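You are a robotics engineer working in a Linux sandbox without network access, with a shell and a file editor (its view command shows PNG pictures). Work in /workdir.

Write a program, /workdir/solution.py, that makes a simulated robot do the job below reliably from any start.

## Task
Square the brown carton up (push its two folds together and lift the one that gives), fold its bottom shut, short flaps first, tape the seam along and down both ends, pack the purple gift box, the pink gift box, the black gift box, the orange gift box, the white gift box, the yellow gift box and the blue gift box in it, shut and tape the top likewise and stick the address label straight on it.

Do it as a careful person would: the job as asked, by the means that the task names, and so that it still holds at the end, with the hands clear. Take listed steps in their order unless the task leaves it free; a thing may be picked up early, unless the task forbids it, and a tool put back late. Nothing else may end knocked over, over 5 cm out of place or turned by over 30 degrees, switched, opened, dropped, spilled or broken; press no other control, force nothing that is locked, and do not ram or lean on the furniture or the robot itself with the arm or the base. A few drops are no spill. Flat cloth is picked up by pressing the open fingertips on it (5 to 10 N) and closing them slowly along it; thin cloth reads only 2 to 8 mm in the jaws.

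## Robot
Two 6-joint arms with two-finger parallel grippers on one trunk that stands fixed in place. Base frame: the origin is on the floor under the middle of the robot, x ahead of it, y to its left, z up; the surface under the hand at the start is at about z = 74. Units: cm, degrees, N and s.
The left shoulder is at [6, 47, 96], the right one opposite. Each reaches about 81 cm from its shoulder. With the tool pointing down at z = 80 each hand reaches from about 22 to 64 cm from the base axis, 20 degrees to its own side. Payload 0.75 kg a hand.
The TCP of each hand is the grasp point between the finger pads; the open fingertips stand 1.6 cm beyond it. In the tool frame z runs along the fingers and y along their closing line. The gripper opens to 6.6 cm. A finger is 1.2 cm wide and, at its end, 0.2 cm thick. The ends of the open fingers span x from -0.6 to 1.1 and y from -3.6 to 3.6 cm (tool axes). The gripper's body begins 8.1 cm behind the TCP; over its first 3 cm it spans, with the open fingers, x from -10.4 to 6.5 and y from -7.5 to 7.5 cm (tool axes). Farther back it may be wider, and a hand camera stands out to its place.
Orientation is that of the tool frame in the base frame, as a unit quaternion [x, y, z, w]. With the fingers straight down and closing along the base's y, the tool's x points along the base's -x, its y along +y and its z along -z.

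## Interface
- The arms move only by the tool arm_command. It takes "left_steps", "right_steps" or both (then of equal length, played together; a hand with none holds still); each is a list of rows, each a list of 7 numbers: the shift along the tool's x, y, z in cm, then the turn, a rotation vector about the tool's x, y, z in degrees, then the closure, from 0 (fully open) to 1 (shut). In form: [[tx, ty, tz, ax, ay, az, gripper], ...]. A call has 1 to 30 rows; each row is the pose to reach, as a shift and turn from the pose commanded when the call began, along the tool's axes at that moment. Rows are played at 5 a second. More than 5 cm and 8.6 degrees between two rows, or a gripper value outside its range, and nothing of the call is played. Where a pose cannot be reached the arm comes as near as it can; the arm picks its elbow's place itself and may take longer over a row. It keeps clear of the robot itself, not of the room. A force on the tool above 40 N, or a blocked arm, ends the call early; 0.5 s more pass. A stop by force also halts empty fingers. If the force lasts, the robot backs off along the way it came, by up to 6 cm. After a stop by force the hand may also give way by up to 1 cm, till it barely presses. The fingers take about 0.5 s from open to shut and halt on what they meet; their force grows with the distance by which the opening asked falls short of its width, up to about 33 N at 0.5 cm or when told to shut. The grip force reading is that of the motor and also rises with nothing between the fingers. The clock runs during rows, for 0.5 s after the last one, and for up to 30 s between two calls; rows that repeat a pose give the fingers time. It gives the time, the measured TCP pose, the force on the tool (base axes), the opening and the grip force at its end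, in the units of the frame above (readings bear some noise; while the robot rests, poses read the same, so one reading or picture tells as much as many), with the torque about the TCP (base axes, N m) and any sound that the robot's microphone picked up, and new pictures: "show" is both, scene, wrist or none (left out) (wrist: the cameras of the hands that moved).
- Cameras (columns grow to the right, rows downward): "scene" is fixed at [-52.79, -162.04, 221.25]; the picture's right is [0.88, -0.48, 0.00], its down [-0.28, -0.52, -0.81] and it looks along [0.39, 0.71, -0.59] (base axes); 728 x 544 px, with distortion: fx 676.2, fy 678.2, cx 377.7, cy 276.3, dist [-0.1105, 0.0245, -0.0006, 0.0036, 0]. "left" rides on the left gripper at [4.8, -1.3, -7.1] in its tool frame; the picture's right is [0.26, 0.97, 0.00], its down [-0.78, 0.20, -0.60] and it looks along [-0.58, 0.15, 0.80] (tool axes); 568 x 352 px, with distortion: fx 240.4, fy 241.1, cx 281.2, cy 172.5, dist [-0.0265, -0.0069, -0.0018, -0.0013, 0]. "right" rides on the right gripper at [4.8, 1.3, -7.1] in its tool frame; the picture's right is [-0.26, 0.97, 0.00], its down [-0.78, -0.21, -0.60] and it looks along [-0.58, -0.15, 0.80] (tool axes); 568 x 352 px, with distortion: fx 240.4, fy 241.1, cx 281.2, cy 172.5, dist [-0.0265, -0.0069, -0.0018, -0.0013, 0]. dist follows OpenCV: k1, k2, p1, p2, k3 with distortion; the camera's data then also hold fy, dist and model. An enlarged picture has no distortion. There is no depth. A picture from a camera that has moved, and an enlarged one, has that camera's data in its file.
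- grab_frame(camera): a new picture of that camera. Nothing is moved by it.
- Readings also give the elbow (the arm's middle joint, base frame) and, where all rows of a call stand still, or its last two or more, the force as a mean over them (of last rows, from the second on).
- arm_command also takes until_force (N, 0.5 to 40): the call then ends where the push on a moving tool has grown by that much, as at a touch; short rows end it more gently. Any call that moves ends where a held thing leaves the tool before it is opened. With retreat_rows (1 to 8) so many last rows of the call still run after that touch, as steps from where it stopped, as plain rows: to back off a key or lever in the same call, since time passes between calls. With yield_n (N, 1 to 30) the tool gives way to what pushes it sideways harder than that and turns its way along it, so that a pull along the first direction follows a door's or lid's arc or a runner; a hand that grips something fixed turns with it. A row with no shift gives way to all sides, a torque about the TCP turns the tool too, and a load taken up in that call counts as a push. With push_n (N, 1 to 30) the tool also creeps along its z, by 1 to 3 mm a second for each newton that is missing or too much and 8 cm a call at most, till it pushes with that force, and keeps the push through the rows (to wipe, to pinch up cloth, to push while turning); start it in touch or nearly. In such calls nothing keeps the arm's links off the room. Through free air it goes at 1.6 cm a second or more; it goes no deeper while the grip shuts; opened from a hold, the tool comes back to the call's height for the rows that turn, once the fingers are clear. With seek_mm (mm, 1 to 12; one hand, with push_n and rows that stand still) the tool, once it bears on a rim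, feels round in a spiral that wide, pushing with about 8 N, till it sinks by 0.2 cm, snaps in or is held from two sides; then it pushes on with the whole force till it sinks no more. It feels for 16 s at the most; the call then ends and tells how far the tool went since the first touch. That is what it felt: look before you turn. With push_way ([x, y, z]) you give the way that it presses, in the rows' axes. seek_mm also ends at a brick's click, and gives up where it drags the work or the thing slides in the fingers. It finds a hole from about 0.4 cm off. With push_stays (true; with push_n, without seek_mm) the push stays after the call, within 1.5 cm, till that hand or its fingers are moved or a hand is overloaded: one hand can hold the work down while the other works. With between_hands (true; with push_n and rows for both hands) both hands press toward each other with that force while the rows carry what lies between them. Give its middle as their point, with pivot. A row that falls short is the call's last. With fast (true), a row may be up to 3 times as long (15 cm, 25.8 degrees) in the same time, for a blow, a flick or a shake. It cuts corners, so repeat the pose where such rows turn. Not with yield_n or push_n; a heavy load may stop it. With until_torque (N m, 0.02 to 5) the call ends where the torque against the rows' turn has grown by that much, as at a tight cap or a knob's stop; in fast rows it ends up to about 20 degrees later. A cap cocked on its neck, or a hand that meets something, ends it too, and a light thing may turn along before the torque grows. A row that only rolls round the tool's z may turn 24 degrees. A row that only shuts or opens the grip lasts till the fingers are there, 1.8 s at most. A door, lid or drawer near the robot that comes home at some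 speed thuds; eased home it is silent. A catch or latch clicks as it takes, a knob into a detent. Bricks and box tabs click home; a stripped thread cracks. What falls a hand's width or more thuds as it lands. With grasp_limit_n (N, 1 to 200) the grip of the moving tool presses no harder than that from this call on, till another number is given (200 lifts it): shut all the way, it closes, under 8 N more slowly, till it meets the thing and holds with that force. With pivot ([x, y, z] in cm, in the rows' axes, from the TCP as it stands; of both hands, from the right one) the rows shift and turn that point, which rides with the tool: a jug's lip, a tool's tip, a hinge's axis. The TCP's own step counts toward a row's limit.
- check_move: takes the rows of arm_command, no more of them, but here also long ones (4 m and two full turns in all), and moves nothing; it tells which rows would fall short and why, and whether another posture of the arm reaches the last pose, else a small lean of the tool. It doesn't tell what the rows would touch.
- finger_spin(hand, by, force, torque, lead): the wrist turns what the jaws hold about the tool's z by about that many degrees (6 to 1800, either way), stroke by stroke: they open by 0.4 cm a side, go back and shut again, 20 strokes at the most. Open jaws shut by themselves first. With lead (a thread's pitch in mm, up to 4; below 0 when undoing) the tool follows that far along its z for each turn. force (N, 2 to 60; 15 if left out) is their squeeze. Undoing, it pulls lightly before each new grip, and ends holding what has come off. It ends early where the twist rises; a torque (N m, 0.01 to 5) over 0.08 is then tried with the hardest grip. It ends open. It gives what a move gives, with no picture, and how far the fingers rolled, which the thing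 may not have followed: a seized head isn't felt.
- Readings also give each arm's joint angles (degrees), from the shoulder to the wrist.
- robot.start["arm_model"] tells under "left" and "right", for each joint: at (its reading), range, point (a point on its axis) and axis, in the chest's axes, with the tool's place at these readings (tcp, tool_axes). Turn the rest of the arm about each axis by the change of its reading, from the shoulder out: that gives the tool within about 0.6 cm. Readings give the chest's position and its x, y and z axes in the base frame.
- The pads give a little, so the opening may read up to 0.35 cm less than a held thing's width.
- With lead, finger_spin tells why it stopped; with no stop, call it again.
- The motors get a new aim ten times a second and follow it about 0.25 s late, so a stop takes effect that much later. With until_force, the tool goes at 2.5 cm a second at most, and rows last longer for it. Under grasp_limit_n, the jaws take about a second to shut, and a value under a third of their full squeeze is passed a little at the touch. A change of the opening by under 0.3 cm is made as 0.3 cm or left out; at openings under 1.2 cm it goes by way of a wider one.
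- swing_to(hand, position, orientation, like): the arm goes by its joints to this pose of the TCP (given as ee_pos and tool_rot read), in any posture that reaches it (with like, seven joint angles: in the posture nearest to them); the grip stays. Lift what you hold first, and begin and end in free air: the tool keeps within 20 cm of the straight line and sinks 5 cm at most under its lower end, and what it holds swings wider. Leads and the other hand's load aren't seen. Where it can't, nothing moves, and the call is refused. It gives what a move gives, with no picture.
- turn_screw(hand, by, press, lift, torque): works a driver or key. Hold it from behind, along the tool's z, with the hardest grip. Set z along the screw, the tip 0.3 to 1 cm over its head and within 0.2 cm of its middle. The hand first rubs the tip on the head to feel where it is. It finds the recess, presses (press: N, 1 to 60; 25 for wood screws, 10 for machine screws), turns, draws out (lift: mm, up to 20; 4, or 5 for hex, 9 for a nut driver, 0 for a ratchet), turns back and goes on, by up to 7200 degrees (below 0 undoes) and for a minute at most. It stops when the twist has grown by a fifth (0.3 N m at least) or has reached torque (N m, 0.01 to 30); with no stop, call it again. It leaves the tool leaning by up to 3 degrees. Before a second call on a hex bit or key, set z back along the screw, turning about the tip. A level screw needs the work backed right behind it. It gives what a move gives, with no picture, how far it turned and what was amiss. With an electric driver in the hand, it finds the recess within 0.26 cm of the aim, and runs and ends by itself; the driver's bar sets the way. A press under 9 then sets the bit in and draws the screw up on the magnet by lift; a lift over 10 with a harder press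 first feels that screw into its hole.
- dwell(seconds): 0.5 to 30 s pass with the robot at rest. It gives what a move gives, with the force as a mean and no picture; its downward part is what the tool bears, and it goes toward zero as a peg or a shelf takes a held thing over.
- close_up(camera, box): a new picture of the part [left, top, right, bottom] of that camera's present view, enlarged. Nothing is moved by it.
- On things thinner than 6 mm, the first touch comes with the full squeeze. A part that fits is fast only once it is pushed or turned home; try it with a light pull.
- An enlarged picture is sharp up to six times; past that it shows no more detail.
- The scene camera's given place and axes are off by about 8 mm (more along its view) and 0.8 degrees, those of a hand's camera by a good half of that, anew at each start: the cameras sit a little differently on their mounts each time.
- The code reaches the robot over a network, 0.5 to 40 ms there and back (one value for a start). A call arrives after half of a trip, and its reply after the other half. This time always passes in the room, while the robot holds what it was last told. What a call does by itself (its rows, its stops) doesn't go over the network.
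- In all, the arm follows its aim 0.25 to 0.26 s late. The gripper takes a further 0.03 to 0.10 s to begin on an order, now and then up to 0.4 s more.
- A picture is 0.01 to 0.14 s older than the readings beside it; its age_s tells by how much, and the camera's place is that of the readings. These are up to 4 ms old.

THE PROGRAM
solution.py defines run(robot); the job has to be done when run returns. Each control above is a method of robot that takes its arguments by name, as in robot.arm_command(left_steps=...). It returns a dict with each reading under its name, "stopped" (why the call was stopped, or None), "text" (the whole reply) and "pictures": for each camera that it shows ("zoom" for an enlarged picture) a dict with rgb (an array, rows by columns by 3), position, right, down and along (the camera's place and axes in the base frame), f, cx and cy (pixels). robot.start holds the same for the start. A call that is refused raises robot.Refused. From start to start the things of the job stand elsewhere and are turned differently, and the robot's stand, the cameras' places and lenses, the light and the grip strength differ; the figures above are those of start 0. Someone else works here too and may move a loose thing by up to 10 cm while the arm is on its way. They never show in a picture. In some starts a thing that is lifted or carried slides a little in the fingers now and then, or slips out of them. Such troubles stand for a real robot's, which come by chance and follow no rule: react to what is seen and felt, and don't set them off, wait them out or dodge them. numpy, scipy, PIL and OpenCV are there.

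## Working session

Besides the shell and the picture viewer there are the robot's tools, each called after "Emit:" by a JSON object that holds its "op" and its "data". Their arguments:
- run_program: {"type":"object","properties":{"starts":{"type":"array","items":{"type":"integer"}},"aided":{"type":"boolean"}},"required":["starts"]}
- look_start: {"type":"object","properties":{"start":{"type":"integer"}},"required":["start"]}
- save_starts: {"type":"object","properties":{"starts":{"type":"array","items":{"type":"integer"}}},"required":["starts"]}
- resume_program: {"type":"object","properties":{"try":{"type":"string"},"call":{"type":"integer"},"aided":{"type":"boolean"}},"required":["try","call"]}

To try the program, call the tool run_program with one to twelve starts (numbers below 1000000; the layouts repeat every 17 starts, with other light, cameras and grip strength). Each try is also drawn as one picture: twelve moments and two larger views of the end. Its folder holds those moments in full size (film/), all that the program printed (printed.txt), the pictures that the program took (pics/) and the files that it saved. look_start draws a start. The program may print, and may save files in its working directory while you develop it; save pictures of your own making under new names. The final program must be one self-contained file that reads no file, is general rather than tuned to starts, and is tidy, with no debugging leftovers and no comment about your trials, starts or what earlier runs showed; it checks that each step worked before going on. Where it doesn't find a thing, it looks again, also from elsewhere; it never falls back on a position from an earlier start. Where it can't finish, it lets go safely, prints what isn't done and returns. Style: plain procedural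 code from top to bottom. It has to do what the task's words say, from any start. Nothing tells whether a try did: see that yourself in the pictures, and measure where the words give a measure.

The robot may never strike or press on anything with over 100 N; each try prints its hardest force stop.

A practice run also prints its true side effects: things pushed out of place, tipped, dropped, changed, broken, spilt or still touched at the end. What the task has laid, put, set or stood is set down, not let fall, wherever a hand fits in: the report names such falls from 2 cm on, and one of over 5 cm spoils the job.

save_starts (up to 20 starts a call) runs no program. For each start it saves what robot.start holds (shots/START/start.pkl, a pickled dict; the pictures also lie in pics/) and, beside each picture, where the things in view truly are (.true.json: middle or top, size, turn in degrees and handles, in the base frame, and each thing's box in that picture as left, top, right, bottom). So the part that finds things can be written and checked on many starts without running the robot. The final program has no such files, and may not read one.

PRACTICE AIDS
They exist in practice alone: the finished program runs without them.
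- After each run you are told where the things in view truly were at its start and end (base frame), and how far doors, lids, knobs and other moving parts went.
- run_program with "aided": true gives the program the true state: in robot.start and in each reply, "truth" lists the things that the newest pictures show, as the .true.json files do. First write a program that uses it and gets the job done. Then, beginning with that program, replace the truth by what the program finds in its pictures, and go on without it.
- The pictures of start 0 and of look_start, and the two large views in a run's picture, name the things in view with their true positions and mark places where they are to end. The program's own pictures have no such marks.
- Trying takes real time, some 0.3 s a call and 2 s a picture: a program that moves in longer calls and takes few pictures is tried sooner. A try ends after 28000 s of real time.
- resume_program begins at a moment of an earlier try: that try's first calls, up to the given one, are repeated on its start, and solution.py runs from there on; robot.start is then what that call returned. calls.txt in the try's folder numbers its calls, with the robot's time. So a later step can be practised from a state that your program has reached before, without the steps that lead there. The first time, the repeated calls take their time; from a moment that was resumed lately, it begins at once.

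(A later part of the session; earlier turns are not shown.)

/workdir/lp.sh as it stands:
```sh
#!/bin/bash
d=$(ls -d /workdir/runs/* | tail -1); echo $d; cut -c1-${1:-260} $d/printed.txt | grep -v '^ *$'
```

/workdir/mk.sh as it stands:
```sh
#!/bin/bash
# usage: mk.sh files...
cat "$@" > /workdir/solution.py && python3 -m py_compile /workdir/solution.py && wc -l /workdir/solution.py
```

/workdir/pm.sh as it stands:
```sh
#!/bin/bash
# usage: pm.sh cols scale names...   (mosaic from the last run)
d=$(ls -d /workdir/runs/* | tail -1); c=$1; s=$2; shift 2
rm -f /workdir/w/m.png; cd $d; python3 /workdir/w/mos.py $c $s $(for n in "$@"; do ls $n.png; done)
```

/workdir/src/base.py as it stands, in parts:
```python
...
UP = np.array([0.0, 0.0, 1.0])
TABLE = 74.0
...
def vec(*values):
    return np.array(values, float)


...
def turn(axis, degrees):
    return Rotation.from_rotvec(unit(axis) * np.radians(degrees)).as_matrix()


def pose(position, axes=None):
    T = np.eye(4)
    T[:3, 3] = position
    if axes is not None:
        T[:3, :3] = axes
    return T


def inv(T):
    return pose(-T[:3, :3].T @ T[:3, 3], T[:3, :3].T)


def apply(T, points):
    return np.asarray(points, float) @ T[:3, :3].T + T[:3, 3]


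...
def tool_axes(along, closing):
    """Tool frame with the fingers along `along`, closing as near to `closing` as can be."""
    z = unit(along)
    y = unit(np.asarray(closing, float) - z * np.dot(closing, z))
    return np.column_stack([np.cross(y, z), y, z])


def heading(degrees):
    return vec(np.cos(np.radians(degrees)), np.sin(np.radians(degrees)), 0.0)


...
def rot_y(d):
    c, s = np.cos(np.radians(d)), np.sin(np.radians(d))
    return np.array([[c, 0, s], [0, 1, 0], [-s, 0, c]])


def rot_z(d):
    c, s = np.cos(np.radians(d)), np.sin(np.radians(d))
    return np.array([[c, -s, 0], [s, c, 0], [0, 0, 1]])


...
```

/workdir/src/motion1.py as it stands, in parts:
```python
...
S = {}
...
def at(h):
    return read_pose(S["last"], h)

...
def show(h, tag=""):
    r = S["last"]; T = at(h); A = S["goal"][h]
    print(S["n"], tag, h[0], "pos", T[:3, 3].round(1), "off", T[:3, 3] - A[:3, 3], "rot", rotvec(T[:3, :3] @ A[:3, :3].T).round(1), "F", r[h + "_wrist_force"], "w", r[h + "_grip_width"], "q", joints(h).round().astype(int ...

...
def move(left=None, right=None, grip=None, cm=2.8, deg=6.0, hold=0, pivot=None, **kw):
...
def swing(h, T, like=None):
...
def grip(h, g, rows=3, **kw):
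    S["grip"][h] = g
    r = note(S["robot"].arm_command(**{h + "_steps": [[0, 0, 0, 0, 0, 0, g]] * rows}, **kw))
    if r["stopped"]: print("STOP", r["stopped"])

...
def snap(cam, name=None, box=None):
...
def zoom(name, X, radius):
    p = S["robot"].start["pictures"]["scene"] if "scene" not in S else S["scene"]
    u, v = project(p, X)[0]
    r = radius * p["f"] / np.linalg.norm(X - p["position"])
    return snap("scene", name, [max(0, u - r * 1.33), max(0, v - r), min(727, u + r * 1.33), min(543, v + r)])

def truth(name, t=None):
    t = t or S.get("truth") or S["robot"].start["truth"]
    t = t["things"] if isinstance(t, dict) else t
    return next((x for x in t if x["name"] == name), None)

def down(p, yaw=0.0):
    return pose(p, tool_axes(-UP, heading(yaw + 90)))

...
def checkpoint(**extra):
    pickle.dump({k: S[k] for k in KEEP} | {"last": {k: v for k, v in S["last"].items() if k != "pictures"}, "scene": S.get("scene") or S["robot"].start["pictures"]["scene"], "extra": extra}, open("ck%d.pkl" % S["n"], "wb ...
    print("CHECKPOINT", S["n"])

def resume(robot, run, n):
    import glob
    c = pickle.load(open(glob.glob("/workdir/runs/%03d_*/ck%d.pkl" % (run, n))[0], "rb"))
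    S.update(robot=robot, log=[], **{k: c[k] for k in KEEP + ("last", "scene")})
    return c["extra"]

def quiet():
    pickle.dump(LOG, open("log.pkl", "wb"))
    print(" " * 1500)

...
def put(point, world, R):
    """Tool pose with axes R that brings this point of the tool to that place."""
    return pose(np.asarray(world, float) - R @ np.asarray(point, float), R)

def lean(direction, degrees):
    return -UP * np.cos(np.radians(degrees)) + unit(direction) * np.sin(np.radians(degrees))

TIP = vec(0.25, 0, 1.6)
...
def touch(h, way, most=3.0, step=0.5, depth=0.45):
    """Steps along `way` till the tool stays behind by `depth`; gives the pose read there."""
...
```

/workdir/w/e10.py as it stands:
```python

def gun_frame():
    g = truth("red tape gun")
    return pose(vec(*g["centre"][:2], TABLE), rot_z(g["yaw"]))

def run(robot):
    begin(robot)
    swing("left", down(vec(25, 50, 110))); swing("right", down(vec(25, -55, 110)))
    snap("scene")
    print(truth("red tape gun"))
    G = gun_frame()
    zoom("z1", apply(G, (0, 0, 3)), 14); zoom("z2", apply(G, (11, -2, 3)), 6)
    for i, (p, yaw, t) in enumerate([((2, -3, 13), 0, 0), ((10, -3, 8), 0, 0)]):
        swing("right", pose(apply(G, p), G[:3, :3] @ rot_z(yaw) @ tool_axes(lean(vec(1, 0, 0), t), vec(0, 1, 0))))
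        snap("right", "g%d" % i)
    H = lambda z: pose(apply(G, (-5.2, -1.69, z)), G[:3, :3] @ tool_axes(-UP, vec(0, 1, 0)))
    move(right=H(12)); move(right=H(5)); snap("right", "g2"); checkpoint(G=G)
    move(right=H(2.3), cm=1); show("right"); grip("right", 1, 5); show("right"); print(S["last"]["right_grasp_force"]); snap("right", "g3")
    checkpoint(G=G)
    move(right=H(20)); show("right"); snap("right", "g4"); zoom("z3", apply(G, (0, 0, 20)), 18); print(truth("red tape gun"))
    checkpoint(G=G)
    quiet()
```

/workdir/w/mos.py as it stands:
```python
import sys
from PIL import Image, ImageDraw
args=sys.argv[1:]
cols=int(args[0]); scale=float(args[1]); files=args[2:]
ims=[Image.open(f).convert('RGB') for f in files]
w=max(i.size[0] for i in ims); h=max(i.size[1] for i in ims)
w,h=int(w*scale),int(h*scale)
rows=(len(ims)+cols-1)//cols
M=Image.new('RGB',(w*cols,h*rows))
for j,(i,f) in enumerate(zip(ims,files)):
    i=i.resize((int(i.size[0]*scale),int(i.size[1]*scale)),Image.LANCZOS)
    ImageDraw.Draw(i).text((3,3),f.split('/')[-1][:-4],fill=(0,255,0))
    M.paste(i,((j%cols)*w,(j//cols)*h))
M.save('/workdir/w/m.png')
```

Emit:
{"op": "run_program", "data": {"starts": [14], "aided": true}}

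```text
start 14: the program crashed; ended at 4 s after 3 calls; force stops 0; side effects: none; picture: runs/023_start14/film.png
truly, at the start (base frame, cm): brown carton middle [45.9, 2.7, 74.2], turned -89.0 degrees; purple gift box middle [57.8, 40.5, 75.9], turned -136.0 degrees; brown carton inside top [41.4, 2.6, 82.8], turned -89.0 degrees; pink gift box middle [43.4, 30.6, 75.9], turned -79.0 degrees; black gift box middle [35.3, 38.9, 75.9], turned 1.0 degrees; orange gift box middle [43.5, 44.0, 75.9], turned 94.0 degrees; white gift box middle [33.1, -46.1, 75.9], turned 173.0 degrees; yellow gift box middle [46.2, -47.7, 75.9], turned 86.0 degrees; blue gift box middle [57.9, -45.5, 75.9], turned 121.0 degrees; address label middle [62.5, 25.3, 81.5], turned -79.0 degrees; brown carton left bottom flap middle [36.9, 6.1, 74.9], turned to 0.0 degrees (shut 90.0, open 0.0); brown carton back bottom flap middle [36.8, -14.4, 75.2], turned to 0.0 degrees (shut 90.0, open 0.0); brown carton left wall middle [45.9, 6.2, 74.9], turned to 2.0 degrees (shut 90.0, open 0.0); brown carton right bottom flap middle [37.2, -17.9, 74.5], turned to -0.0 degrees (shut 90.0, open 0.0); brown carton front bottom flap middle [36.5, 2.5, 74.2], turned to 0.0 degrees (shut 90.0, open 0.0); brown carton back wall middle [46.2, -14.3, 75.2], turned to 178.0 degrees (shut 90.0, open 0.0)
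truly, at the end (base frame, cm): brown carton middle [45.9, 2.7, 74.2], turned -89.0 degrees; purple gift box middle [57.8, 40.5, 75.9], turned -136.0 degrees; brown carton inside top [41.4, 2.6, 82.8], turned -89.0 degrees; pink gift box middle [43.4, 30.6, 75.9], turned -79.0 degrees; black gift box middle [35.3, 38.9, 75.9], turned 1.0 degrees; orange gift box middle [43.5, 44.0, 75.9], turned 94.0 degrees; white gift box middle [33.1, -46.1, 75.9], turned 173.0 degrees; yellow gift box middle [46.2, -47.7, 75.9], turned 86.0 degrees; blue gift box middle [57.9, -45.5, 75.9], turned 121.0 degrees; address label middle [62.5, 25.3, 81.5], turned -79.0 degrees; red spring middle [36.7, -62.0, 75.0], turned -90.0 degrees; red spring middle [36.7, -67.2, 75.0], turned -20.0 degrees; red spring middle [36.7, -72.4, 75.0], turned 50.0 degrees; tall bronze bearing middle [46.2, -62.0, 75.3], turned -90.0 degrees; low brass bearing middle [46.2, -68.0, 74.8], turned -87.0 degrees; red spring middle [36.7, -77.6, 75.0], turned 120.0 degrees
truly, parts that move: brown carton left bottom flap turns from 90 (shut) to 0 (open) degrees: 0 at the start, 0 to 0 on the way, 0 at the end; brown carton back bottom flap turns from 90 (shut) to 0 (open) degrees: 0 at the start, 0 to 0 on the way, 0 at the end; brown carton left wall turns from 90 (shut) to 0 (open) degrees: 2 at the start, 2 to 2 on the way, 2 at the end; brown carton right bottom flap turns from 90 (shut) to 0 (open) degrees: -0 at the start, -0 to -0 on the way, -0 at the end; brown carton front bottom flap turns from 90 (shut) to 0 (open) degrees: 0 at the start, 0 to 0 on the way, 0 at the end; brown carton back wall turns from 90 (shut) to 0 (open) degrees: 178 at the start, 178 to 178 on the way, 178 at the end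; brown carton back top flap turns from 90 (shut) to 0 (open) degrees: 0 at the start, 0 to 0 on the way, 0 at the end
None
Traceback (most recent call last):
  File "solution.py", line 340, in run
    G = gun_frame()
  File "solution.py", line 333, in gun_frame
    return pose(vec(*g["centre"][:2], TABLE), rot_z(g["yaw"]))
                     ~^^^^^^^^^^
TypeError: 'NoneType' object is not subscriptable
```

```bash
cd /workdir; ./lp.sh 400; ./pm.sh 2 0.85 z1 z2 g0 g1 g4 z3
```

```text
/workdir/runs/023_start14
None
Traceback (most recent call last):
  File "solution.py", line 340, in run
    G = gun_frame()
  File "solution.py", line 333, in gun_frame
    return pose(vec(*g["centre"][:2], TABLE), rot_z(g["yaw"]))
                     ~^^^^^^^^^^
TypeError: 'NoneType' object is not subscriptablels: cannot access 'z1.png': No such file or directory
ls: cannot access 'z2.png': No such file or directory
ls: cannot access 'g0.png': No such file or directory
ls: cannot access 'g1.png': No such file or directory
ls: cannot access 'g4.png': No such file or directory
ls: cannot access 'z3.png': No such file or directory
Traceback (most recent call last):
  File "/workdir/w/mos.py", line 6, in <module>
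    w=max(i.size[0] for i in ims); h=max(i.size[1] for i in ims)
ValueError: max() iterable argument is empty
```

View /workdir/w/m.png

```text
The path /workdir/w/m.png does not exist. Please provide a valid path.
```

```bash
cd /workdir; python3 - <<'EOF'
s=open('w/e10.py').read()
s=s.replace("G = gun_frame()","G = pose(vec(46.2, -33.2, 74), rot_z(-3))").replace('swing("right", down(vec(25, -55, 110)))\n    snap("scene")\n    print(truth("red tape gun"))','swing("right", down(vec(25, -15, 112)))')
open('w/e10.py','w').write(s)
EOF
./mk.sh src/base.py src/motion1.py w/e10.py
```

```text
349 /workdir/solution.py
```

Emit:
{"op": "run_program", "data": {"starts": [14], "aided": true}}

```text
start 14: the program ran to its end; ended at 15 s after 17 calls; force stops 0; side effects: order gun is still touched; picture: runs/024_start14/film.png
truly, at the start (base frame, cm): brown carton middle [45.9, 2.7, 74.2], turned -89.0 degrees; purple gift box middle [57.8, 40.5, 75.9], turned -136.0 degrees; brown carton inside top [41.4, 2.6, 82.8], turned -89.0 degrees; pink gift box middle [43.4, 30.6, 75.9], turned -79.0 degrees; black gift box middle [35.3, 38.9, 75.9], turned 1.0 degrees; orange gift box middle [43.5, 44.0, 75.9], turned 94.0 degrees; white gift box middle [33.1, -46.1, 75.9], turned 173.0 degrees; yellow gift box middle [46.2, -47.7, 75.9], turned 86.0 degrees; blue gift box middle [57.9, -45.5, 75.9], turned 121.0 degrees; address label middle [62.5, 25.3, 81.5], turned -79.0 degrees; brown carton left bottom flap middle [36.9, 6.1, 74.9], turned to 0.0 degrees (shut 90.0, open 0.0); brown carton back bottom flap middle [36.8, -14.4, 75.2], turned to 0.0 degrees (shut 90.0, open 0.0); brown carton left wall middle [45.9, 6.2, 74.9], turned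 to 2.0 degrees (shut 90.0, open 0.0); brown carton right bottom flap middle [37.2, -17.9, 74.5], turned to -0.0 degrees (shut 90.0, open 0.0); brown carton front bottom flap middle [36.5, 2.5, 74.2], turned to 0.0 degrees (shut 90.0, open 0.0); brown carton back wall middle [46.2, -14.3, 75.2], turned to 178.0 degrees (shut 90.0, open 0.0)
truly, at the end (base frame, cm): brown carton middle [45.9, 2.7, 74.2], turned -89.0 degrees; purple gift box middle [57.8, 40.5, 75.9], turned -136.0 degrees; brown carton inside top [41.4, 2.6, 82.8], turned -89.0 degrees; pink gift box middle [43.4, 30.6, 75.9], turned -79.0 degrees; black gift box middle [35.3, 38.9, 75.9], turned 1.0 degrees; orange gift box middle [43.5, 44.0, 75.9], turned 94.0 degrees; white gift box middle [33.1, -46.1, 75.9], turned 173.0 degrees; yellow gift box middle [46.2, -47.7, 75.9], turned 86.0 degrees; blue gift box middle [57.9, -45.5, 75.9], turned 121.0 degrees; address label middle [62.5, 25.3, 81.5], turned -79.0 degrees; red tape gun middle [45.8, -33.2, 90.3], turned -5.0 degrees; brown carton right bottom flap middle [37.2, -17.9, 74.5], turned to -0.0 degrees (shut 90.0, open 0.0); brown carton right wall middle [46.2, -17.8, 74.5], turned to 2.0 degrees (shut 90.0, open 0.0); brown carton back bottom flap middle [36.8, -14.4, 75.2], turned to 0.0 degrees (shut 90.0, open 0.0); brown carton back wall middle [46.2, -14.3, 75.2], turned to 178.0 degrees (shut 90.0, open 0.0); brown carton back top flap middle [55.5, -14.2, 75.2], turned to 0.0 degrees (shut 90.0, open 0.0)
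truly, parts that move: brown carton left bottom flap turns from 90 (shut) to 0 (open) degrees: 0 at the start, 0 to 0 on the way, 0 at the end; brown carton back bottom flap turns from 90 (shut) to 0 (open) degrees: 0 at the start, 0 to 0 on the way, 0 at the end; brown carton left wall turns from 90 (shut) to 0 (open) degrees: 2 at the start, 2 to 2 on the way, 2 at the end; brown carton right bottom flap turns from 90 (shut) to 0 (open) degrees: -0 at the start, -0 to -0 on the way, -0 at the end; brown carton front bottom flap turns from 90 (shut) to 0 (open) degrees: 0 at the start, 0 to 0 on the way, 0 at the end; brown carton back wall turns from 90 (shut) to 0 (open) degrees: 178 at the start, 178 to 178 on the way, 178 at the end; brown carton back top flap turns from 90 (shut) to 0 (open) degrees: 0 at the start, 0 to 0 on the way, 0 at the end; brown carton right wall turns from 90 (shut) to 0 (open) degrees: 2 at the start, 2 to 2 on the way, 2 at the end
CHECKPOINT 11
12  r pos [ 40.8 -34.5  76.4] off [-0.08  0.08  0.08] rot [-0.2  0.1  0.1] F [1.4, 1.4, 3.0] w 6.59 q [ 20  27 116   0  38  23]
13  r pos [ 40.8 -34.5  76.3] off [-0.08  0.08 -0.02] rot [0.  0.1 0. ] F [0.4, 0.4, 12.5] w 2.16 q [ 20  27 116   0  37  22]
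30.2
CHECKPOINT 14
15  r pos [ 40.7 -34.6  93.3] off [-0.23  0.02 -0.66] rot [-0.2  0.9  0.3] F [-0.7, 0.5, -8.2] w 2.16 q [ 20   7 106   0  68  22]
{'name': 'red tape gun', 'centre': [45.8, -33.2, 90.3], 'size': [30.7, 12.5, 5.8], 'yaw': -5.0, 'tilt': 37, 'foot_top_z': [78.6, 101.9], 'handles': [[38.3, -34.3, 95.9]]}
CHECKPOINT 17
```

```bash
cd /workdir; ./pm.sh 2 0.85 z1 z2 g0 g1 g4 z3
```

```text
(no output)
```

View /workdir/w/m.png

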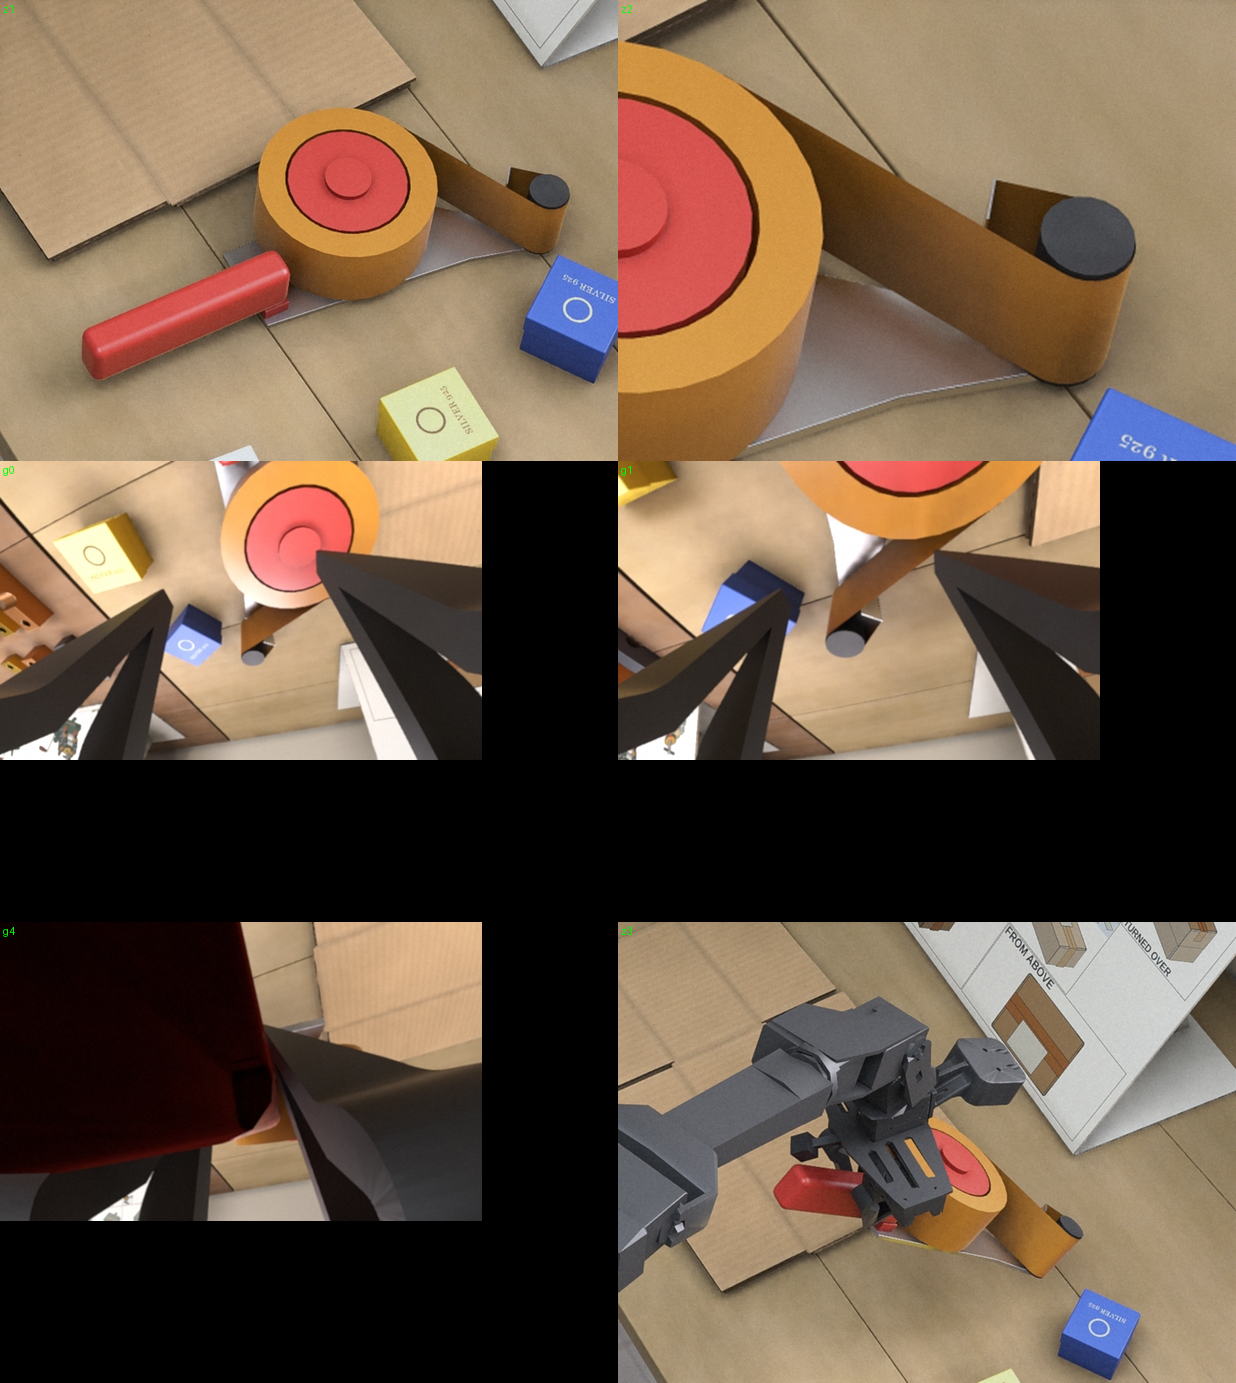

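```bash
cd /workdir; cat > w/e11.py <<'EOF'

def gun(tag, X=None):
    zoom("z%03d" % (S["n"] + 1), at("right")[:3, 3] + at("right")[:3, 2] * 8 if X is None else X, 20)
    g = truth("red tape gun")
    if g:
        I = inv(at("right"))
        print("   ", tag, S["n"], "tilt", g.get("tilt"), "yaw", g["yaw"], "centre in tool", apply(I, g["centre"]).round(1), "handle", apply(I, g["handles"][0]).round(1) if "handles" in g else None, "w", S["last"]["right_grip_width"])

def run(robot):
    e = resume(robot, 24, 11); G = e["G"]
    H = lambda z, t=0: pose(apply(G, (-8.3, -1.69, z)), G[:3, :3] @ tool_axes(lean(vec(-1, 0, 0), t), vec(0, 1, 0)))
    move(right=H(6)); move(right=H(3.5), cm=1); grip("right", 1, 5); gun("gripped")
    for z in (12, 20, 28):
        move(right=H(z), cm=1.5); show("right"); gun("lift")
    checkpoint(G=G)
    grip("right", 1, 8, grasp_limit_n=10); gun("loose"); snap("right", "h1")
    grip("right", 1, 8, grasp_limit_n=200); gun("firm"); snap("right", "h2")
    checkpoint(G=G)
    A = S["goal"]["right"]
    for t in (-30, -60, 0, 20, 0):
        move(right=pose(A[:3, 3], turn(vec(1, 0, 0), -t) @ A[:3, :3])); show("right"); gun("tilt %d" % t)
    checkpoint(G=G)
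    quiet()
EOF
./mk.sh src/base.py src/motion1.py w/e11.py
```

```text
352 /workdir/solution.py
```

Emit:
{"op": "resume_program", "data": {"try": "024_start14", "call": 11, "aided": true}}

```text
start 14: the program ran to its end; ended at 34 s after 26 calls; force stops 0; side effects: order gun is still touched; picture: runs/025_start14/film.png
truly, at the start (base frame, cm): brown carton middle [45.9, 2.7, 74.2], turned -89.0 degrees; purple gift box middle [57.8, 40.5, 75.9], turned -136.0 degrees; brown carton inside top [41.4, 2.6, 82.8], turned -89.0 degrees; pink gift box middle [43.4, 30.6, 75.9], turned -79.0 degrees; black gift box middle [35.3, 38.9, 75.9], turned 1.0 degrees; orange gift box middle [43.5, 44.0, 75.9], turned 94.0 degrees; white gift box middle [33.1, -46.1, 75.9], turned 173.0 degrees; yellow gift box middle [46.2, -47.7, 75.9], turned 86.0 degrees; blue gift box middle [57.9, -45.5, 75.9], turned 121.0 degrees; address label middle [62.5, 25.3, 81.5], turned -79.0 degrees; brown carton left bottom flap middle [36.9, 6.1, 74.9], turned to 0.0 degrees (shut 90.0, open 0.0); brown carton back bottom flap middle [36.8, -14.4, 75.2], turned to 0.0 degrees (shut 90.0, open 0.0); brown carton left wall middle [45.9, 6.2, 74.9], turned to 2.0 degrees (shut 90.0, open 0.0); brown carton right bottom flap middle [37.2, -17.9, 74.5], turned to -0.0 degrees (shut 90.0, open 0.0); brown carton front bottom flap middle [36.5, 2.5, 74.2], turned to 0.0 degrees (shut 90.0, open 0.0); brown carton back wall middle [46.2, -14.3, 75.2], turned to 178.0 degrees (shut 90.0, open 0.0)
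truly, at the end (base frame, cm): brown carton middle [45.9, 2.7, 74.2], turned -89.0 degrees; purple gift box middle [57.8, 40.5, 75.9], turned -136.0 degrees; brown carton inside top [41.4, 2.6, 82.8], turned -89.0 degrees; pink gift box middle [43.4, 30.6, 75.9], turned -79.0 degrees; black gift box middle [35.3, 38.9, 75.9], turned 1.0 degrees; orange gift box middle [43.5, 44.0, 75.9], turned 94.0 degrees; white gift box middle [33.1, -46.1, 75.9], turned 173.0 degrees; yellow gift box middle [46.2, -47.7, 75.9], turned 86.0 degrees; blue gift box middle [57.9, -45.5, 75.9], turned 121.0 degrees; address label middle [62.5, 25.3, 81.5], turned -79.0 degrees; red tape gun middle [37.2, -32.8, 91.5], turned -173.0 degrees; brown carton right bottom flap middle [37.2, -17.9, 74.5], turned to -0.0 degrees (shut 90.0, open 0.0); brown carton right wall middle [46.2, -17.8, 74.5], turned to 2.0 degrees (shut 90.0, open 0.0); brown carton back bottom flap middle [36.8, -14.4, 75.2], turned to 0.0 degrees (shut 90.0, open 0.0); brown carton back wall middle [46.2, -14.3, 75.2], turned to 178.0 degrees (shut 90.0, open 0.0); brown carton right top flap middle [55.2, -17.7, 74.5], turned to -0.0 degrees (shut 90.0, open 0.0)
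truly, parts that move: brown carton left bottom flap turns from 90 (shut) to 0 (open) degrees: 0 at the start, 0 to 0 on the way, 0 at the end; brown carton back bottom flap turns from 90 (shut) to 0 (open) degrees: 0 at the start, 0 to 0 on the way, 0 at the end; brown carton left wall turns from 90 (shut) to 0 (open) degrees: 2 at the start, 2 to 2 on the way, 2 at the end; brown carton right bottom flap turns from 90 (shut) to 0 (open) degrees: -0 at the start, -0 to -0 on the way, -0 at the end; brown carton front bottom flap turns from 90 (shut) to 0 (open) degrees: 0 at the start, 0 to 0 on the way, 0 at the end; brown carton back wall turns from 90 (shut) to 0 (open) degrees: 178 at the start, 178 to 178 on the way, 178 at the end; brown carton back top flap turns from 90 (shut) to 0 (open) degrees: 0 at the start, 0 to 0 on the way, 0 at the end; brown carton right wall turns from 90 (shut) to 0 (open) degrees: 2 at the start, 2 to 2 on the way, 2 at the end
0 29 tilt 98 yaw 103.0 centre in tool [ 0.7  1.7 10.2] handle [-0.2 -0.1  0.8] w 2.16
30  r pos [ 37.8 -34.6 101.6] off [-0.05 -0.18 -0.44] rot [-1.4 -0.1  0.2] F [0.1, 0.9, -2.1] w 2.16 q [ -8   0 119  58  82 -25]
    tilt -60 31 tilt 98 yaw 97.0 centre in tool [ 0.8  1.4 10.2] handle [-0.1 -0.2  0.9] w 2.16
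32  r pos [ 37.8 -34.5 101.7] off [ 0.01 -0.03 -0.27] rot [0.  0.5 0.1] F [-5.7, -2.3, -6.3] w 2.16 q [ 21  -2 101   0  82  24]
    tilt 0 33 tilt 96 yaw -179.0 centre in tool [ 0.6  1.7 10.1] handle [-0.2  0.1  0.8] w 2.16
34  r pos [ 37.8 -34.4 101.7] off [-0.04  0.08 -0.27] rot [0.1 0.4 0.1] F [-5.5, -2.0, -7.0] w 2.16 q [ 31   4  96 -17  91  35]
    tilt 20 35 tilt 94 yaw -108.0 centre in tool [ 0.7  1.8 10.1] handle [-0.1  0.2  0.8] w 2.16
36  r pos [ 37.8 -34.4 101.6] off [ 0.02  0.   -0.36] rot [-0.7  0.5  0.3] F [7.1, 3.5, -3.0] w 2.16 q [ 22  -2 101   0  82  25]
    tilt 0 37 tilt 96 yaw -173.0 centre in tool [ 0.6  1.7 10.1] handle [-0.2  0.1  0.7] w 2.16
CHECKPOINT 37
```

```bash
cd /workdir; ./lp.sh 160;  ./pm.sh 4 0.42 'z0??' h1 h2
```

```text
/workdir/runs/025_start14
    gripped 15 tilt 0 yaw -4.0 centre in tool [-8.4  1.8  0.6] handle [1.  0.2 0.6] w 2.16
16  r pos [ 37.6 -34.5  85.6] off [-0.25 -0.04 -0.36] rot [-0.3  0.7  0.1] F [0.5, 0.6, -6.8] w 2.19 q [ 22  10 119   0  52  25]
    lift 17 tilt 21 yaw -5.0 centre in tool [-8.1  1.5  3.6] handle [0.7 0.2 0.4] w 2.19
18  r pos [ 37.6 -34.4  93.5] off [-0.19  0.03 -0.5 ] rot [-0.4  0.8  0.3] F [-0.1, 0.7, -7.8] w 2.19 q [ 22   2 112   0  67  24]
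    lift 19 tilt 46 yaw -5.0 centre in tool [-6.3  1.6  6.9] handle [0.3 0.1 0.3] w 2.19
20  r pos [ 37.7 -34.4 101.5] off [-0.14  0.06 -0.53] rot [-0.4  0.8  0.3] F [0.9, 0.3, -7.4] w 2.16 q [ 22  -2 101   0  82  24]
    lift 21 tilt 61 yaw -6.0 centre in tool [-4.5  1.7  8.5] handle [0.2 0.1 0.4] w 2.16
CHECKPOINT 21
    loose 23 tilt 96 yaw 177.0 centre in tool [ 0.8  1.9 10.1] handle [-0.2  0.1  0.8] w 2.19
    firm 26 tilt 96 yaw 176.0 centre in tool [ 0.7  1.9 10.1] handle [-0.2  0.1  0.7] w 2.16
CHECKPOINT 27
28  r pos [ 37.8 -34.6 101.6] off [-0.01 -0.19 -0.43] rot [-1.   0.3  0.4] F [5.9, 0.7, -2.9] w 2.16 q [  5  -6 110  30  76   0]
    tilt -30 29 tilt 98 yaw 103.0 centre in tool [ 0.7  1.7 10.2] handle [-0.2 -0.1  0.8] w 2.16
30  r pos [ 37.8 -34.6 101.6] off [-0.05 -0.18 -0.44] rot [-1.4 -0.1  0.2] F [0.1, 0.9, -2.1] w 2.16 q [ -8   0 119  58  82 -25]
    tilt -60 31 tilt 98 yaw 97.0 centre in tool [ 0.8  1.4 10.2] handle [-0.1 -0.2  0.9] w 2.16
32  r pos [ 37.8 -34.5 101.7] off [ 0.01 -0.03 -0.27] rot [0.  0.5 0.1] F [-5.7, -2.3, -6.3] w 2.16 q [ 21  -2 101   0  82  24]
    tilt 0 33 tilt 96 yaw -179.0 centre in tool [ 0.6  1.7 10.1] handle [-0.2  0.1  0.8] w 2.16
34  r pos [ 37.8 -34.4 101.7] off [-0.04  0.08 -0.27] rot [0.1 0.4 0.1] F [-5.5, -2.0, -7.0] w 2.16 q [ 31   4  96 -17  91  35]
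    tilt 20 35 tilt 94 yaw -108.0 centre in tool [ 0.7  1.8 10.1] handle [-0.1  0.2  0.8] w 2.16
36  r pos [ 37.8 -34.4 101.6] off [ 0.02  0.   -0.36] rot [-0.7  0.5  0.3] F [7.1, 3.5, -3.0] w 2.16 q [ 22  -2 101   0  82  25]
    tilt 0 37 tilt 96 yaw -173.0 centre in tool [ 0.6  1.7 10.1] handle [-0.2  0.1  0.7] w 2.16
CHECKPOINT 37
```

View /workdir/w/m.png

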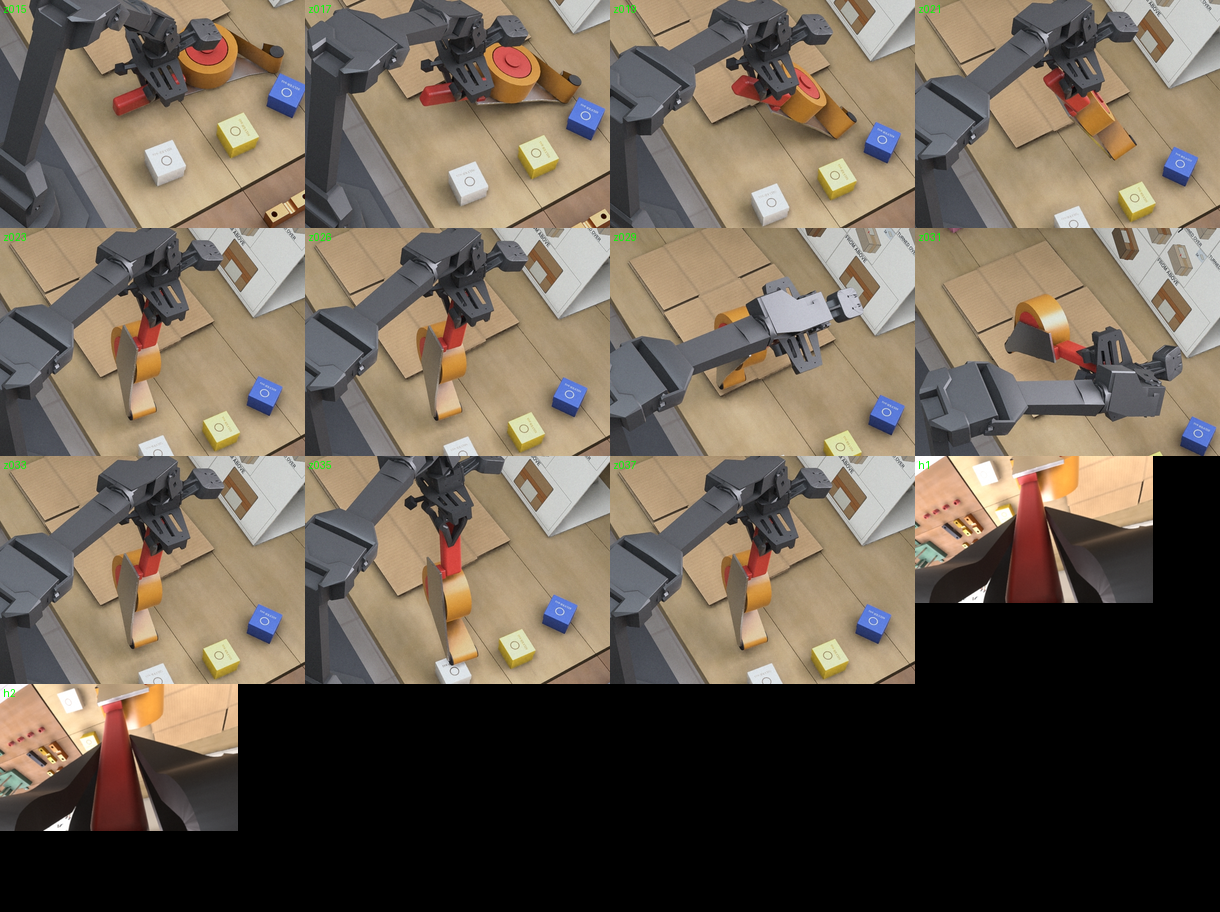

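```bash
cd /workdir
cat > w/gun.py <<'EOF'

GUN_IN_TOOL = pose((0.65, 1.7, 10.1), rot_y(5) @ np.column_stack([(0, 0, 1), (0, 1, 0), (-1, 0, 0)]))
ROLLER = vec(14.15, -5.1, 0.0)

def gun_pose(roller, d, psi):
    """Tool pose with the roller's centre there, travelling along d, the handle psi degrees over d."""
    x = -(d * np.cos(np.radians(psi)) + UP * np.sin(np.radians(psi)))
    z = np.cross(UP, d)
    R = np.column_stack([x, np.cross(z, x), z])
    return pose(np.asarray(roller) - R @ ROLLER, R) @ inv(GUN_IN_TOOL)

def gun(tag, X=None, radius=20):
    zoom("z%03d" % (S["n"] + 1), apply(at("right") @ GUN_IN_TOOL, ROLLER) if X is None else X, radius)
    g = truth("red tape gun")
    t = S["truth"]; t = t["things"] if isinstance(t, dict) else t
    extra = [x for x in t if "tape" in x["name"] and "gun" not in x["name"]]
    if g:
        I = inv(at("right"))
        print("   ", tag, S["n"], "tilt", g.get("tilt"), "centre in tool", apply(I, g["centre"]).round(1), "w", S["last"]["right_grip_width"], "roller", apply(at("right") @ GUN_IN_TOOL, ROLLER).round(1), extra)
    else: print("   ", tag, S["n"], extra)
EOF
cat > w/e12.py <<'EOF'

def run(robot):
    e = resume(robot, 25, 37)
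    o, u, v = vec(45.9, 2.7, 74), heading(91), heading(1)
    P = lambda a, b, c: o + a * u + b * v + c * UP
    L = lambda a, b, c: put(TIP, P(a, b, c), tool_axes(lean(-u, 25), v))
    swing("left", L(8, 0, 8)); move(left=L(8, 0, 2.5)); touch("left", -UP, depth=0.9); show("left")
    K = lambda a, c, psi: gun_pose(P(a, 0, c), -u, psi)
    move(right=[K(-25, 10, 70), K(-6, 8, 60)]); move(right=K(-6, 4, 60)); gun("above", radius=10)
    touch("right", -UP, depth=0.5); show("right"); gun("down", radius=10)
    z = apply(S["goal"]["right"] @ GUN_IN_TOOL, ROLLER)[2] - TABLE
    checkpoint(z=z)
    for a in (-10, -16):
        move(right=K(a, z, 60), cm=1); show("right"); gun("rolled", radius=10)
    checkpoint(z=z)
    move(right=K(-16, z + 4, 60), cm=1); show("right"); gun("lifted", radius=10)
    checkpoint(z=z)
    move(right=K(-16, z + 4, 90), cm=1); show("right"); gun("tilted", radius=10)
    move(right=K(-16, z + 4, 110), cm=1); show("right"); gun("tilted", radius=10)
    move(right=K(-22, z + 4, 110), cm=1); show("right"); gun("pulled", radius=10)
    quiet()
EOF
./mk.sh src/base.py src/motion1.py w/gun.py w/e12.py
```

```text
370 /workdir/solution.py
```

Emit:
{"op": "resume_program", "data": {"try": "025_start14", "call": 37, "aided": true}}

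```text
start 14: the program crashed; ended at 56 s after 22 calls; force stops 0; side effects: order carton left is still touched; order gun is still touched; picture: runs/026_start14/film.png
truly, at the start (base frame, cm): brown carton middle [45.9, 2.7, 74.2], turned -89.0 degrees; purple gift box middle [57.8, 40.5, 75.9], turned -136.0 degrees; brown carton inside top [41.4, 2.6, 82.8], turned -89.0 degrees; pink gift box middle [43.4, 30.6, 75.9], turned -79.0 degrees; black gift box middle [35.3, 38.9, 75.9], turned 1.0 degrees; orange gift box middle [43.5, 44.0, 75.9], turned 94.0 degrees; white gift box middle [33.1, -46.1, 75.9], turned 173.0 degrees; yellow gift box middle [46.2, -47.7, 75.9], turned 86.0 degrees; blue gift box middle [57.9, -45.5, 75.9], turned 121.0 degrees; address label middle [62.5, 25.3, 81.5], turned -79.0 degrees; brown carton left bottom flap middle [36.9, 6.1, 74.9], turned to 0.0 degrees (shut 90.0, open 0.0); brown carton back bottom flap middle [36.8, -14.4, 75.2], turned to 0.0 degrees (shut 90.0, open 0.0); brown carton left wall middle [45.9, 6.2, 74.9], turned to 2.0 degrees (shut 90.0, open 0.0); brown carton right bottom flap middle [37.2, -17.9, 74.5], turned to -0.0 degrees (shut 90.0, open 0.0); brown carton front bottom flap middle [36.5, 2.5, 74.2], turned to 0.0 degrees (shut 90.0, open 0.0); brown carton back wall middle [46.2, -14.3, 75.2], turned to 178.0 degrees (shut 90.0, open 0.0)
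truly, at the end (base frame, cm): brown carton middle [46.1, 2.3, 74.2], turned -89.0 degrees; purple gift box middle [57.8, 40.5, 75.9], turned -136.0 degrees; pink gift box middle [43.4, 30.6, 75.9], turned -79.0 degrees; black gift box middle [35.3, 38.9, 75.9], turned 1.0 degrees; orange gift box middle [43.5, 44.0, 75.9], turned 94.0 degrees; white gift box middle [33.1, -46.1, 75.9], turned 173.0 degrees; yellow gift box middle [46.2, -47.7, 75.9], turned 86.0 degrees; blue gift box middle [57.9, -45.5, 75.9], turned 121.0 degrees; address label middle [62.5, 25.3, 81.5], turned -79.0 degrees; brown carton left wall middle [46.1, 5.8, 74.9], turned to 2.0 degrees (shut 90.0, open 0.0); brown carton left bottom flap middle [37.1, 5.7, 74.8], turned to 0.0 degrees (shut 90.0, open 0.0); brown carton left top flap middle [55.1, 5.9, 74.9], turned to 0.0 degrees (shut 90.0, open 0.0); brown carton front bottom flap middle [36.7, 2.2, 74.2], turned to 0.0 degrees (shut 90.0, open 0.0); red tape gun middle [45.9, -7.9, 93.7], turned 168.0 degrees; brown carton front top flap middle [55.5, 2.4, 74.2], turned to 0.0 degrees (shut 90.0, open 0.0); label feeder middle [65.1, 25.8, 77.7], turned -79.0 degrees
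truly, parts that move: brown carton left bottom flap turns from 90 (shut) to 0 (open) degrees: 0 at the start, 0 to 0 on the way, 0 at the end; brown carton back bottom flap turns from 90 (shut) to 0 (open) degrees: 0 at the start, 0 to 0 on the way, 0 at the end; brown carton left wall turns from 90 (shut) to 0 (open) degrees: 2 at the start, 2 to 2 on the way, 2 at the end; brown carton right bottom flap turns from 90 (shut) to 0 (open) degrees: -0 at the start, -0 to -0 on the way, -0 at the end; brown carton front bottom flap turns from 90 (shut) to 0 (open) degrees: 0 at the start, 0 to 0 on the way, 0 at the end; brown carton back wall turns from 90 (shut) to 0 (open) degrees: 178 at the start, 178 to 178 on the way, 178 at the end; brown carton right wall turns from 90 (shut) to 0 (open) degrees: 2 at the start, 2 to 2 on the way, 2 at the end; brown carton back top flap turns from 90 (shut) to 0 (open) degrees: 0 at the start, 0 to 0 on the way, 0 at the end
43  l pos [45.8 10.9 77.3] off [ 0.06 -0.23  1.13] rot [-0.8 -0.3 -0. ] F [-5.1, 6.5, 16.4] w 6.59 q [ 35  43  86  33  40 -78]
    above 46 tilt 92 centre in tool [ 0.8  1.8 10.1] w 2.16 roller [45.7 -3.8 77.2] []
50  r pos [ 45.9 -12.3  99. ] off [-0.03  0.22  0.22] rot [ 0.5  0.  -0.1] F [1.6, 0.0, 6.2] w 2.16 q [33 20 81 26 60 24]
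    down 51 tilt 92 centre in tool [ 0.8  1.9 10.1] w 2.16 roller [46.  -2.9 76.4] []
CHECKPOINT 51
52  r pos [ 46.  -16.3  99. ] off [0.05 0.19 0.17] rot [ 0.2 -0.3  0.2] F [6.8, 4.8, 0.2] w 2.16 q [28 17 86 28 60 18]
    rolled 53 tilt 91 centre in tool [ 0.7  2.  10. ] w 2.16 roller [46.2 -7.  76.3] []
54  r pos [ 46.1 -22.4  99. ] off [0.02 0.13 0.19] rot [ 0.5 -0.3  0.2] F [6.9, 4.2, -0.6] w 2.16 q [21 12 93 30 62  9]
    rolled 55 tilt 91 centre in tool [ 0.7  1.9 10. ] w 2.16 roller [ 46.3 -13.   76.4] []
CHECKPOINT 55
56  r pos [ 46.2 -22.7 102. ] off [ 0.05 -0.22 -0.87] rot [-0.8  0.8  0.2] F [1.0, 0.5, -8.0] w 2.16 q [21 12 88 28 68 13]
    lifted 57 tilt 92 centre in tool [ 0.7  1.8 10.1] w 2.16 roller [ 45.9 -13.8  79.1] []
CHECKPOINT 57
58  r pos [ 45.8  -9.9 103.8] off [-0.04 -0.01 -0.6 ] rot [-0.4  0.4  0. ] F [-9.0, -7.9, -9.0] w 2.16 q [ 44  44  26  -4 107  42]
    tilted 59 tilt 91 centre in tool [ 0.7  2.1 10. ] w 2.16 roller [ 46.  -13.5  79.5] []
Traceback (most recent call last):
  File "solution.py", line 368, in run
    move(right=K(-16, z + 4, 110), cm=1); show("right"); gun("tilted", radius=10)
    ~~~~^^^^^^^^^^^^^^^^^^^^^^^^^^^^^^^^
  File "solution.py", line 196, in move
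    new, m = solve(h, T, q); worst = min(worst, m)
             ~~~~~^^^^^^^^^
  File "solution.py", line 154, in solve
    raise ValueError("out of reach %s %s" % (h, T[:3, 3]))
ValueError: out of reach right [ 45.87  -9.   104.08]
```

```bash
cd /workdir; ./lp.sh 260 | head -12;  ./pm.sh 3 0.55 'z0??'
```

```text
/workdir/runs/026_start14
43  l pos [45.8 10.9 77.3] off [ 0.06 -0.23  1.13] rot [-0.8 -0.3 -0. ] F [-5.1, 6.5, 16.4] w 6.59 q [ 35  43  86  33  40 -78]
    above 46 tilt 92 centre in tool [ 0.8  1.8 10.1] w 2.16 roller [45.7 -3.8 77.2] []
50  r pos [ 45.9 -12.3  99. ] off [-0.03  0.22  0.22] rot [ 0.5  0.  -0.1] F [1.6, 0.0, 6.2] w 2.16 q [33 20 81 26 60 24]
    down 51 tilt 92 centre in tool [ 0.8  1.9 10.1] w 2.16 roller [46.  -2.9 76.4] []
CHECKPOINT 51
52  r pos [ 46.  -16.3  99. ] off [0.05 0.19 0.17] rot [ 0.2 -0.3  0.2] F [6.8, 4.8, 0.2] w 2.16 q [28 17 86 28 60 18]
    rolled 53 tilt 91 centre in tool [ 0.7  2.  10. ] w 2.16 roller [46.2 -7.  76.3] []
54  r pos [ 46.1 -22.4  99. ] off [0.02 0.13 0.19] rot [ 0.5 -0.3  0.2] F [6.9, 4.2, -0.6] w 2.16 q [21 12 93 30 62  9]
    rolled 55 tilt 91 centre in tool [ 0.7  1.9 10. ] w 2.16 roller [ 46.3 -13.   76.4] []
CHECKPOINT 55
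56  r pos [ 46.2 -22.7 102. ] off [ 0.05 -0.22 -0.87] rot [-0.8  0.8  0.2] F [1.0, 0.5, -8.0] w 2.16 q [21 12 88 28 68 13]
```

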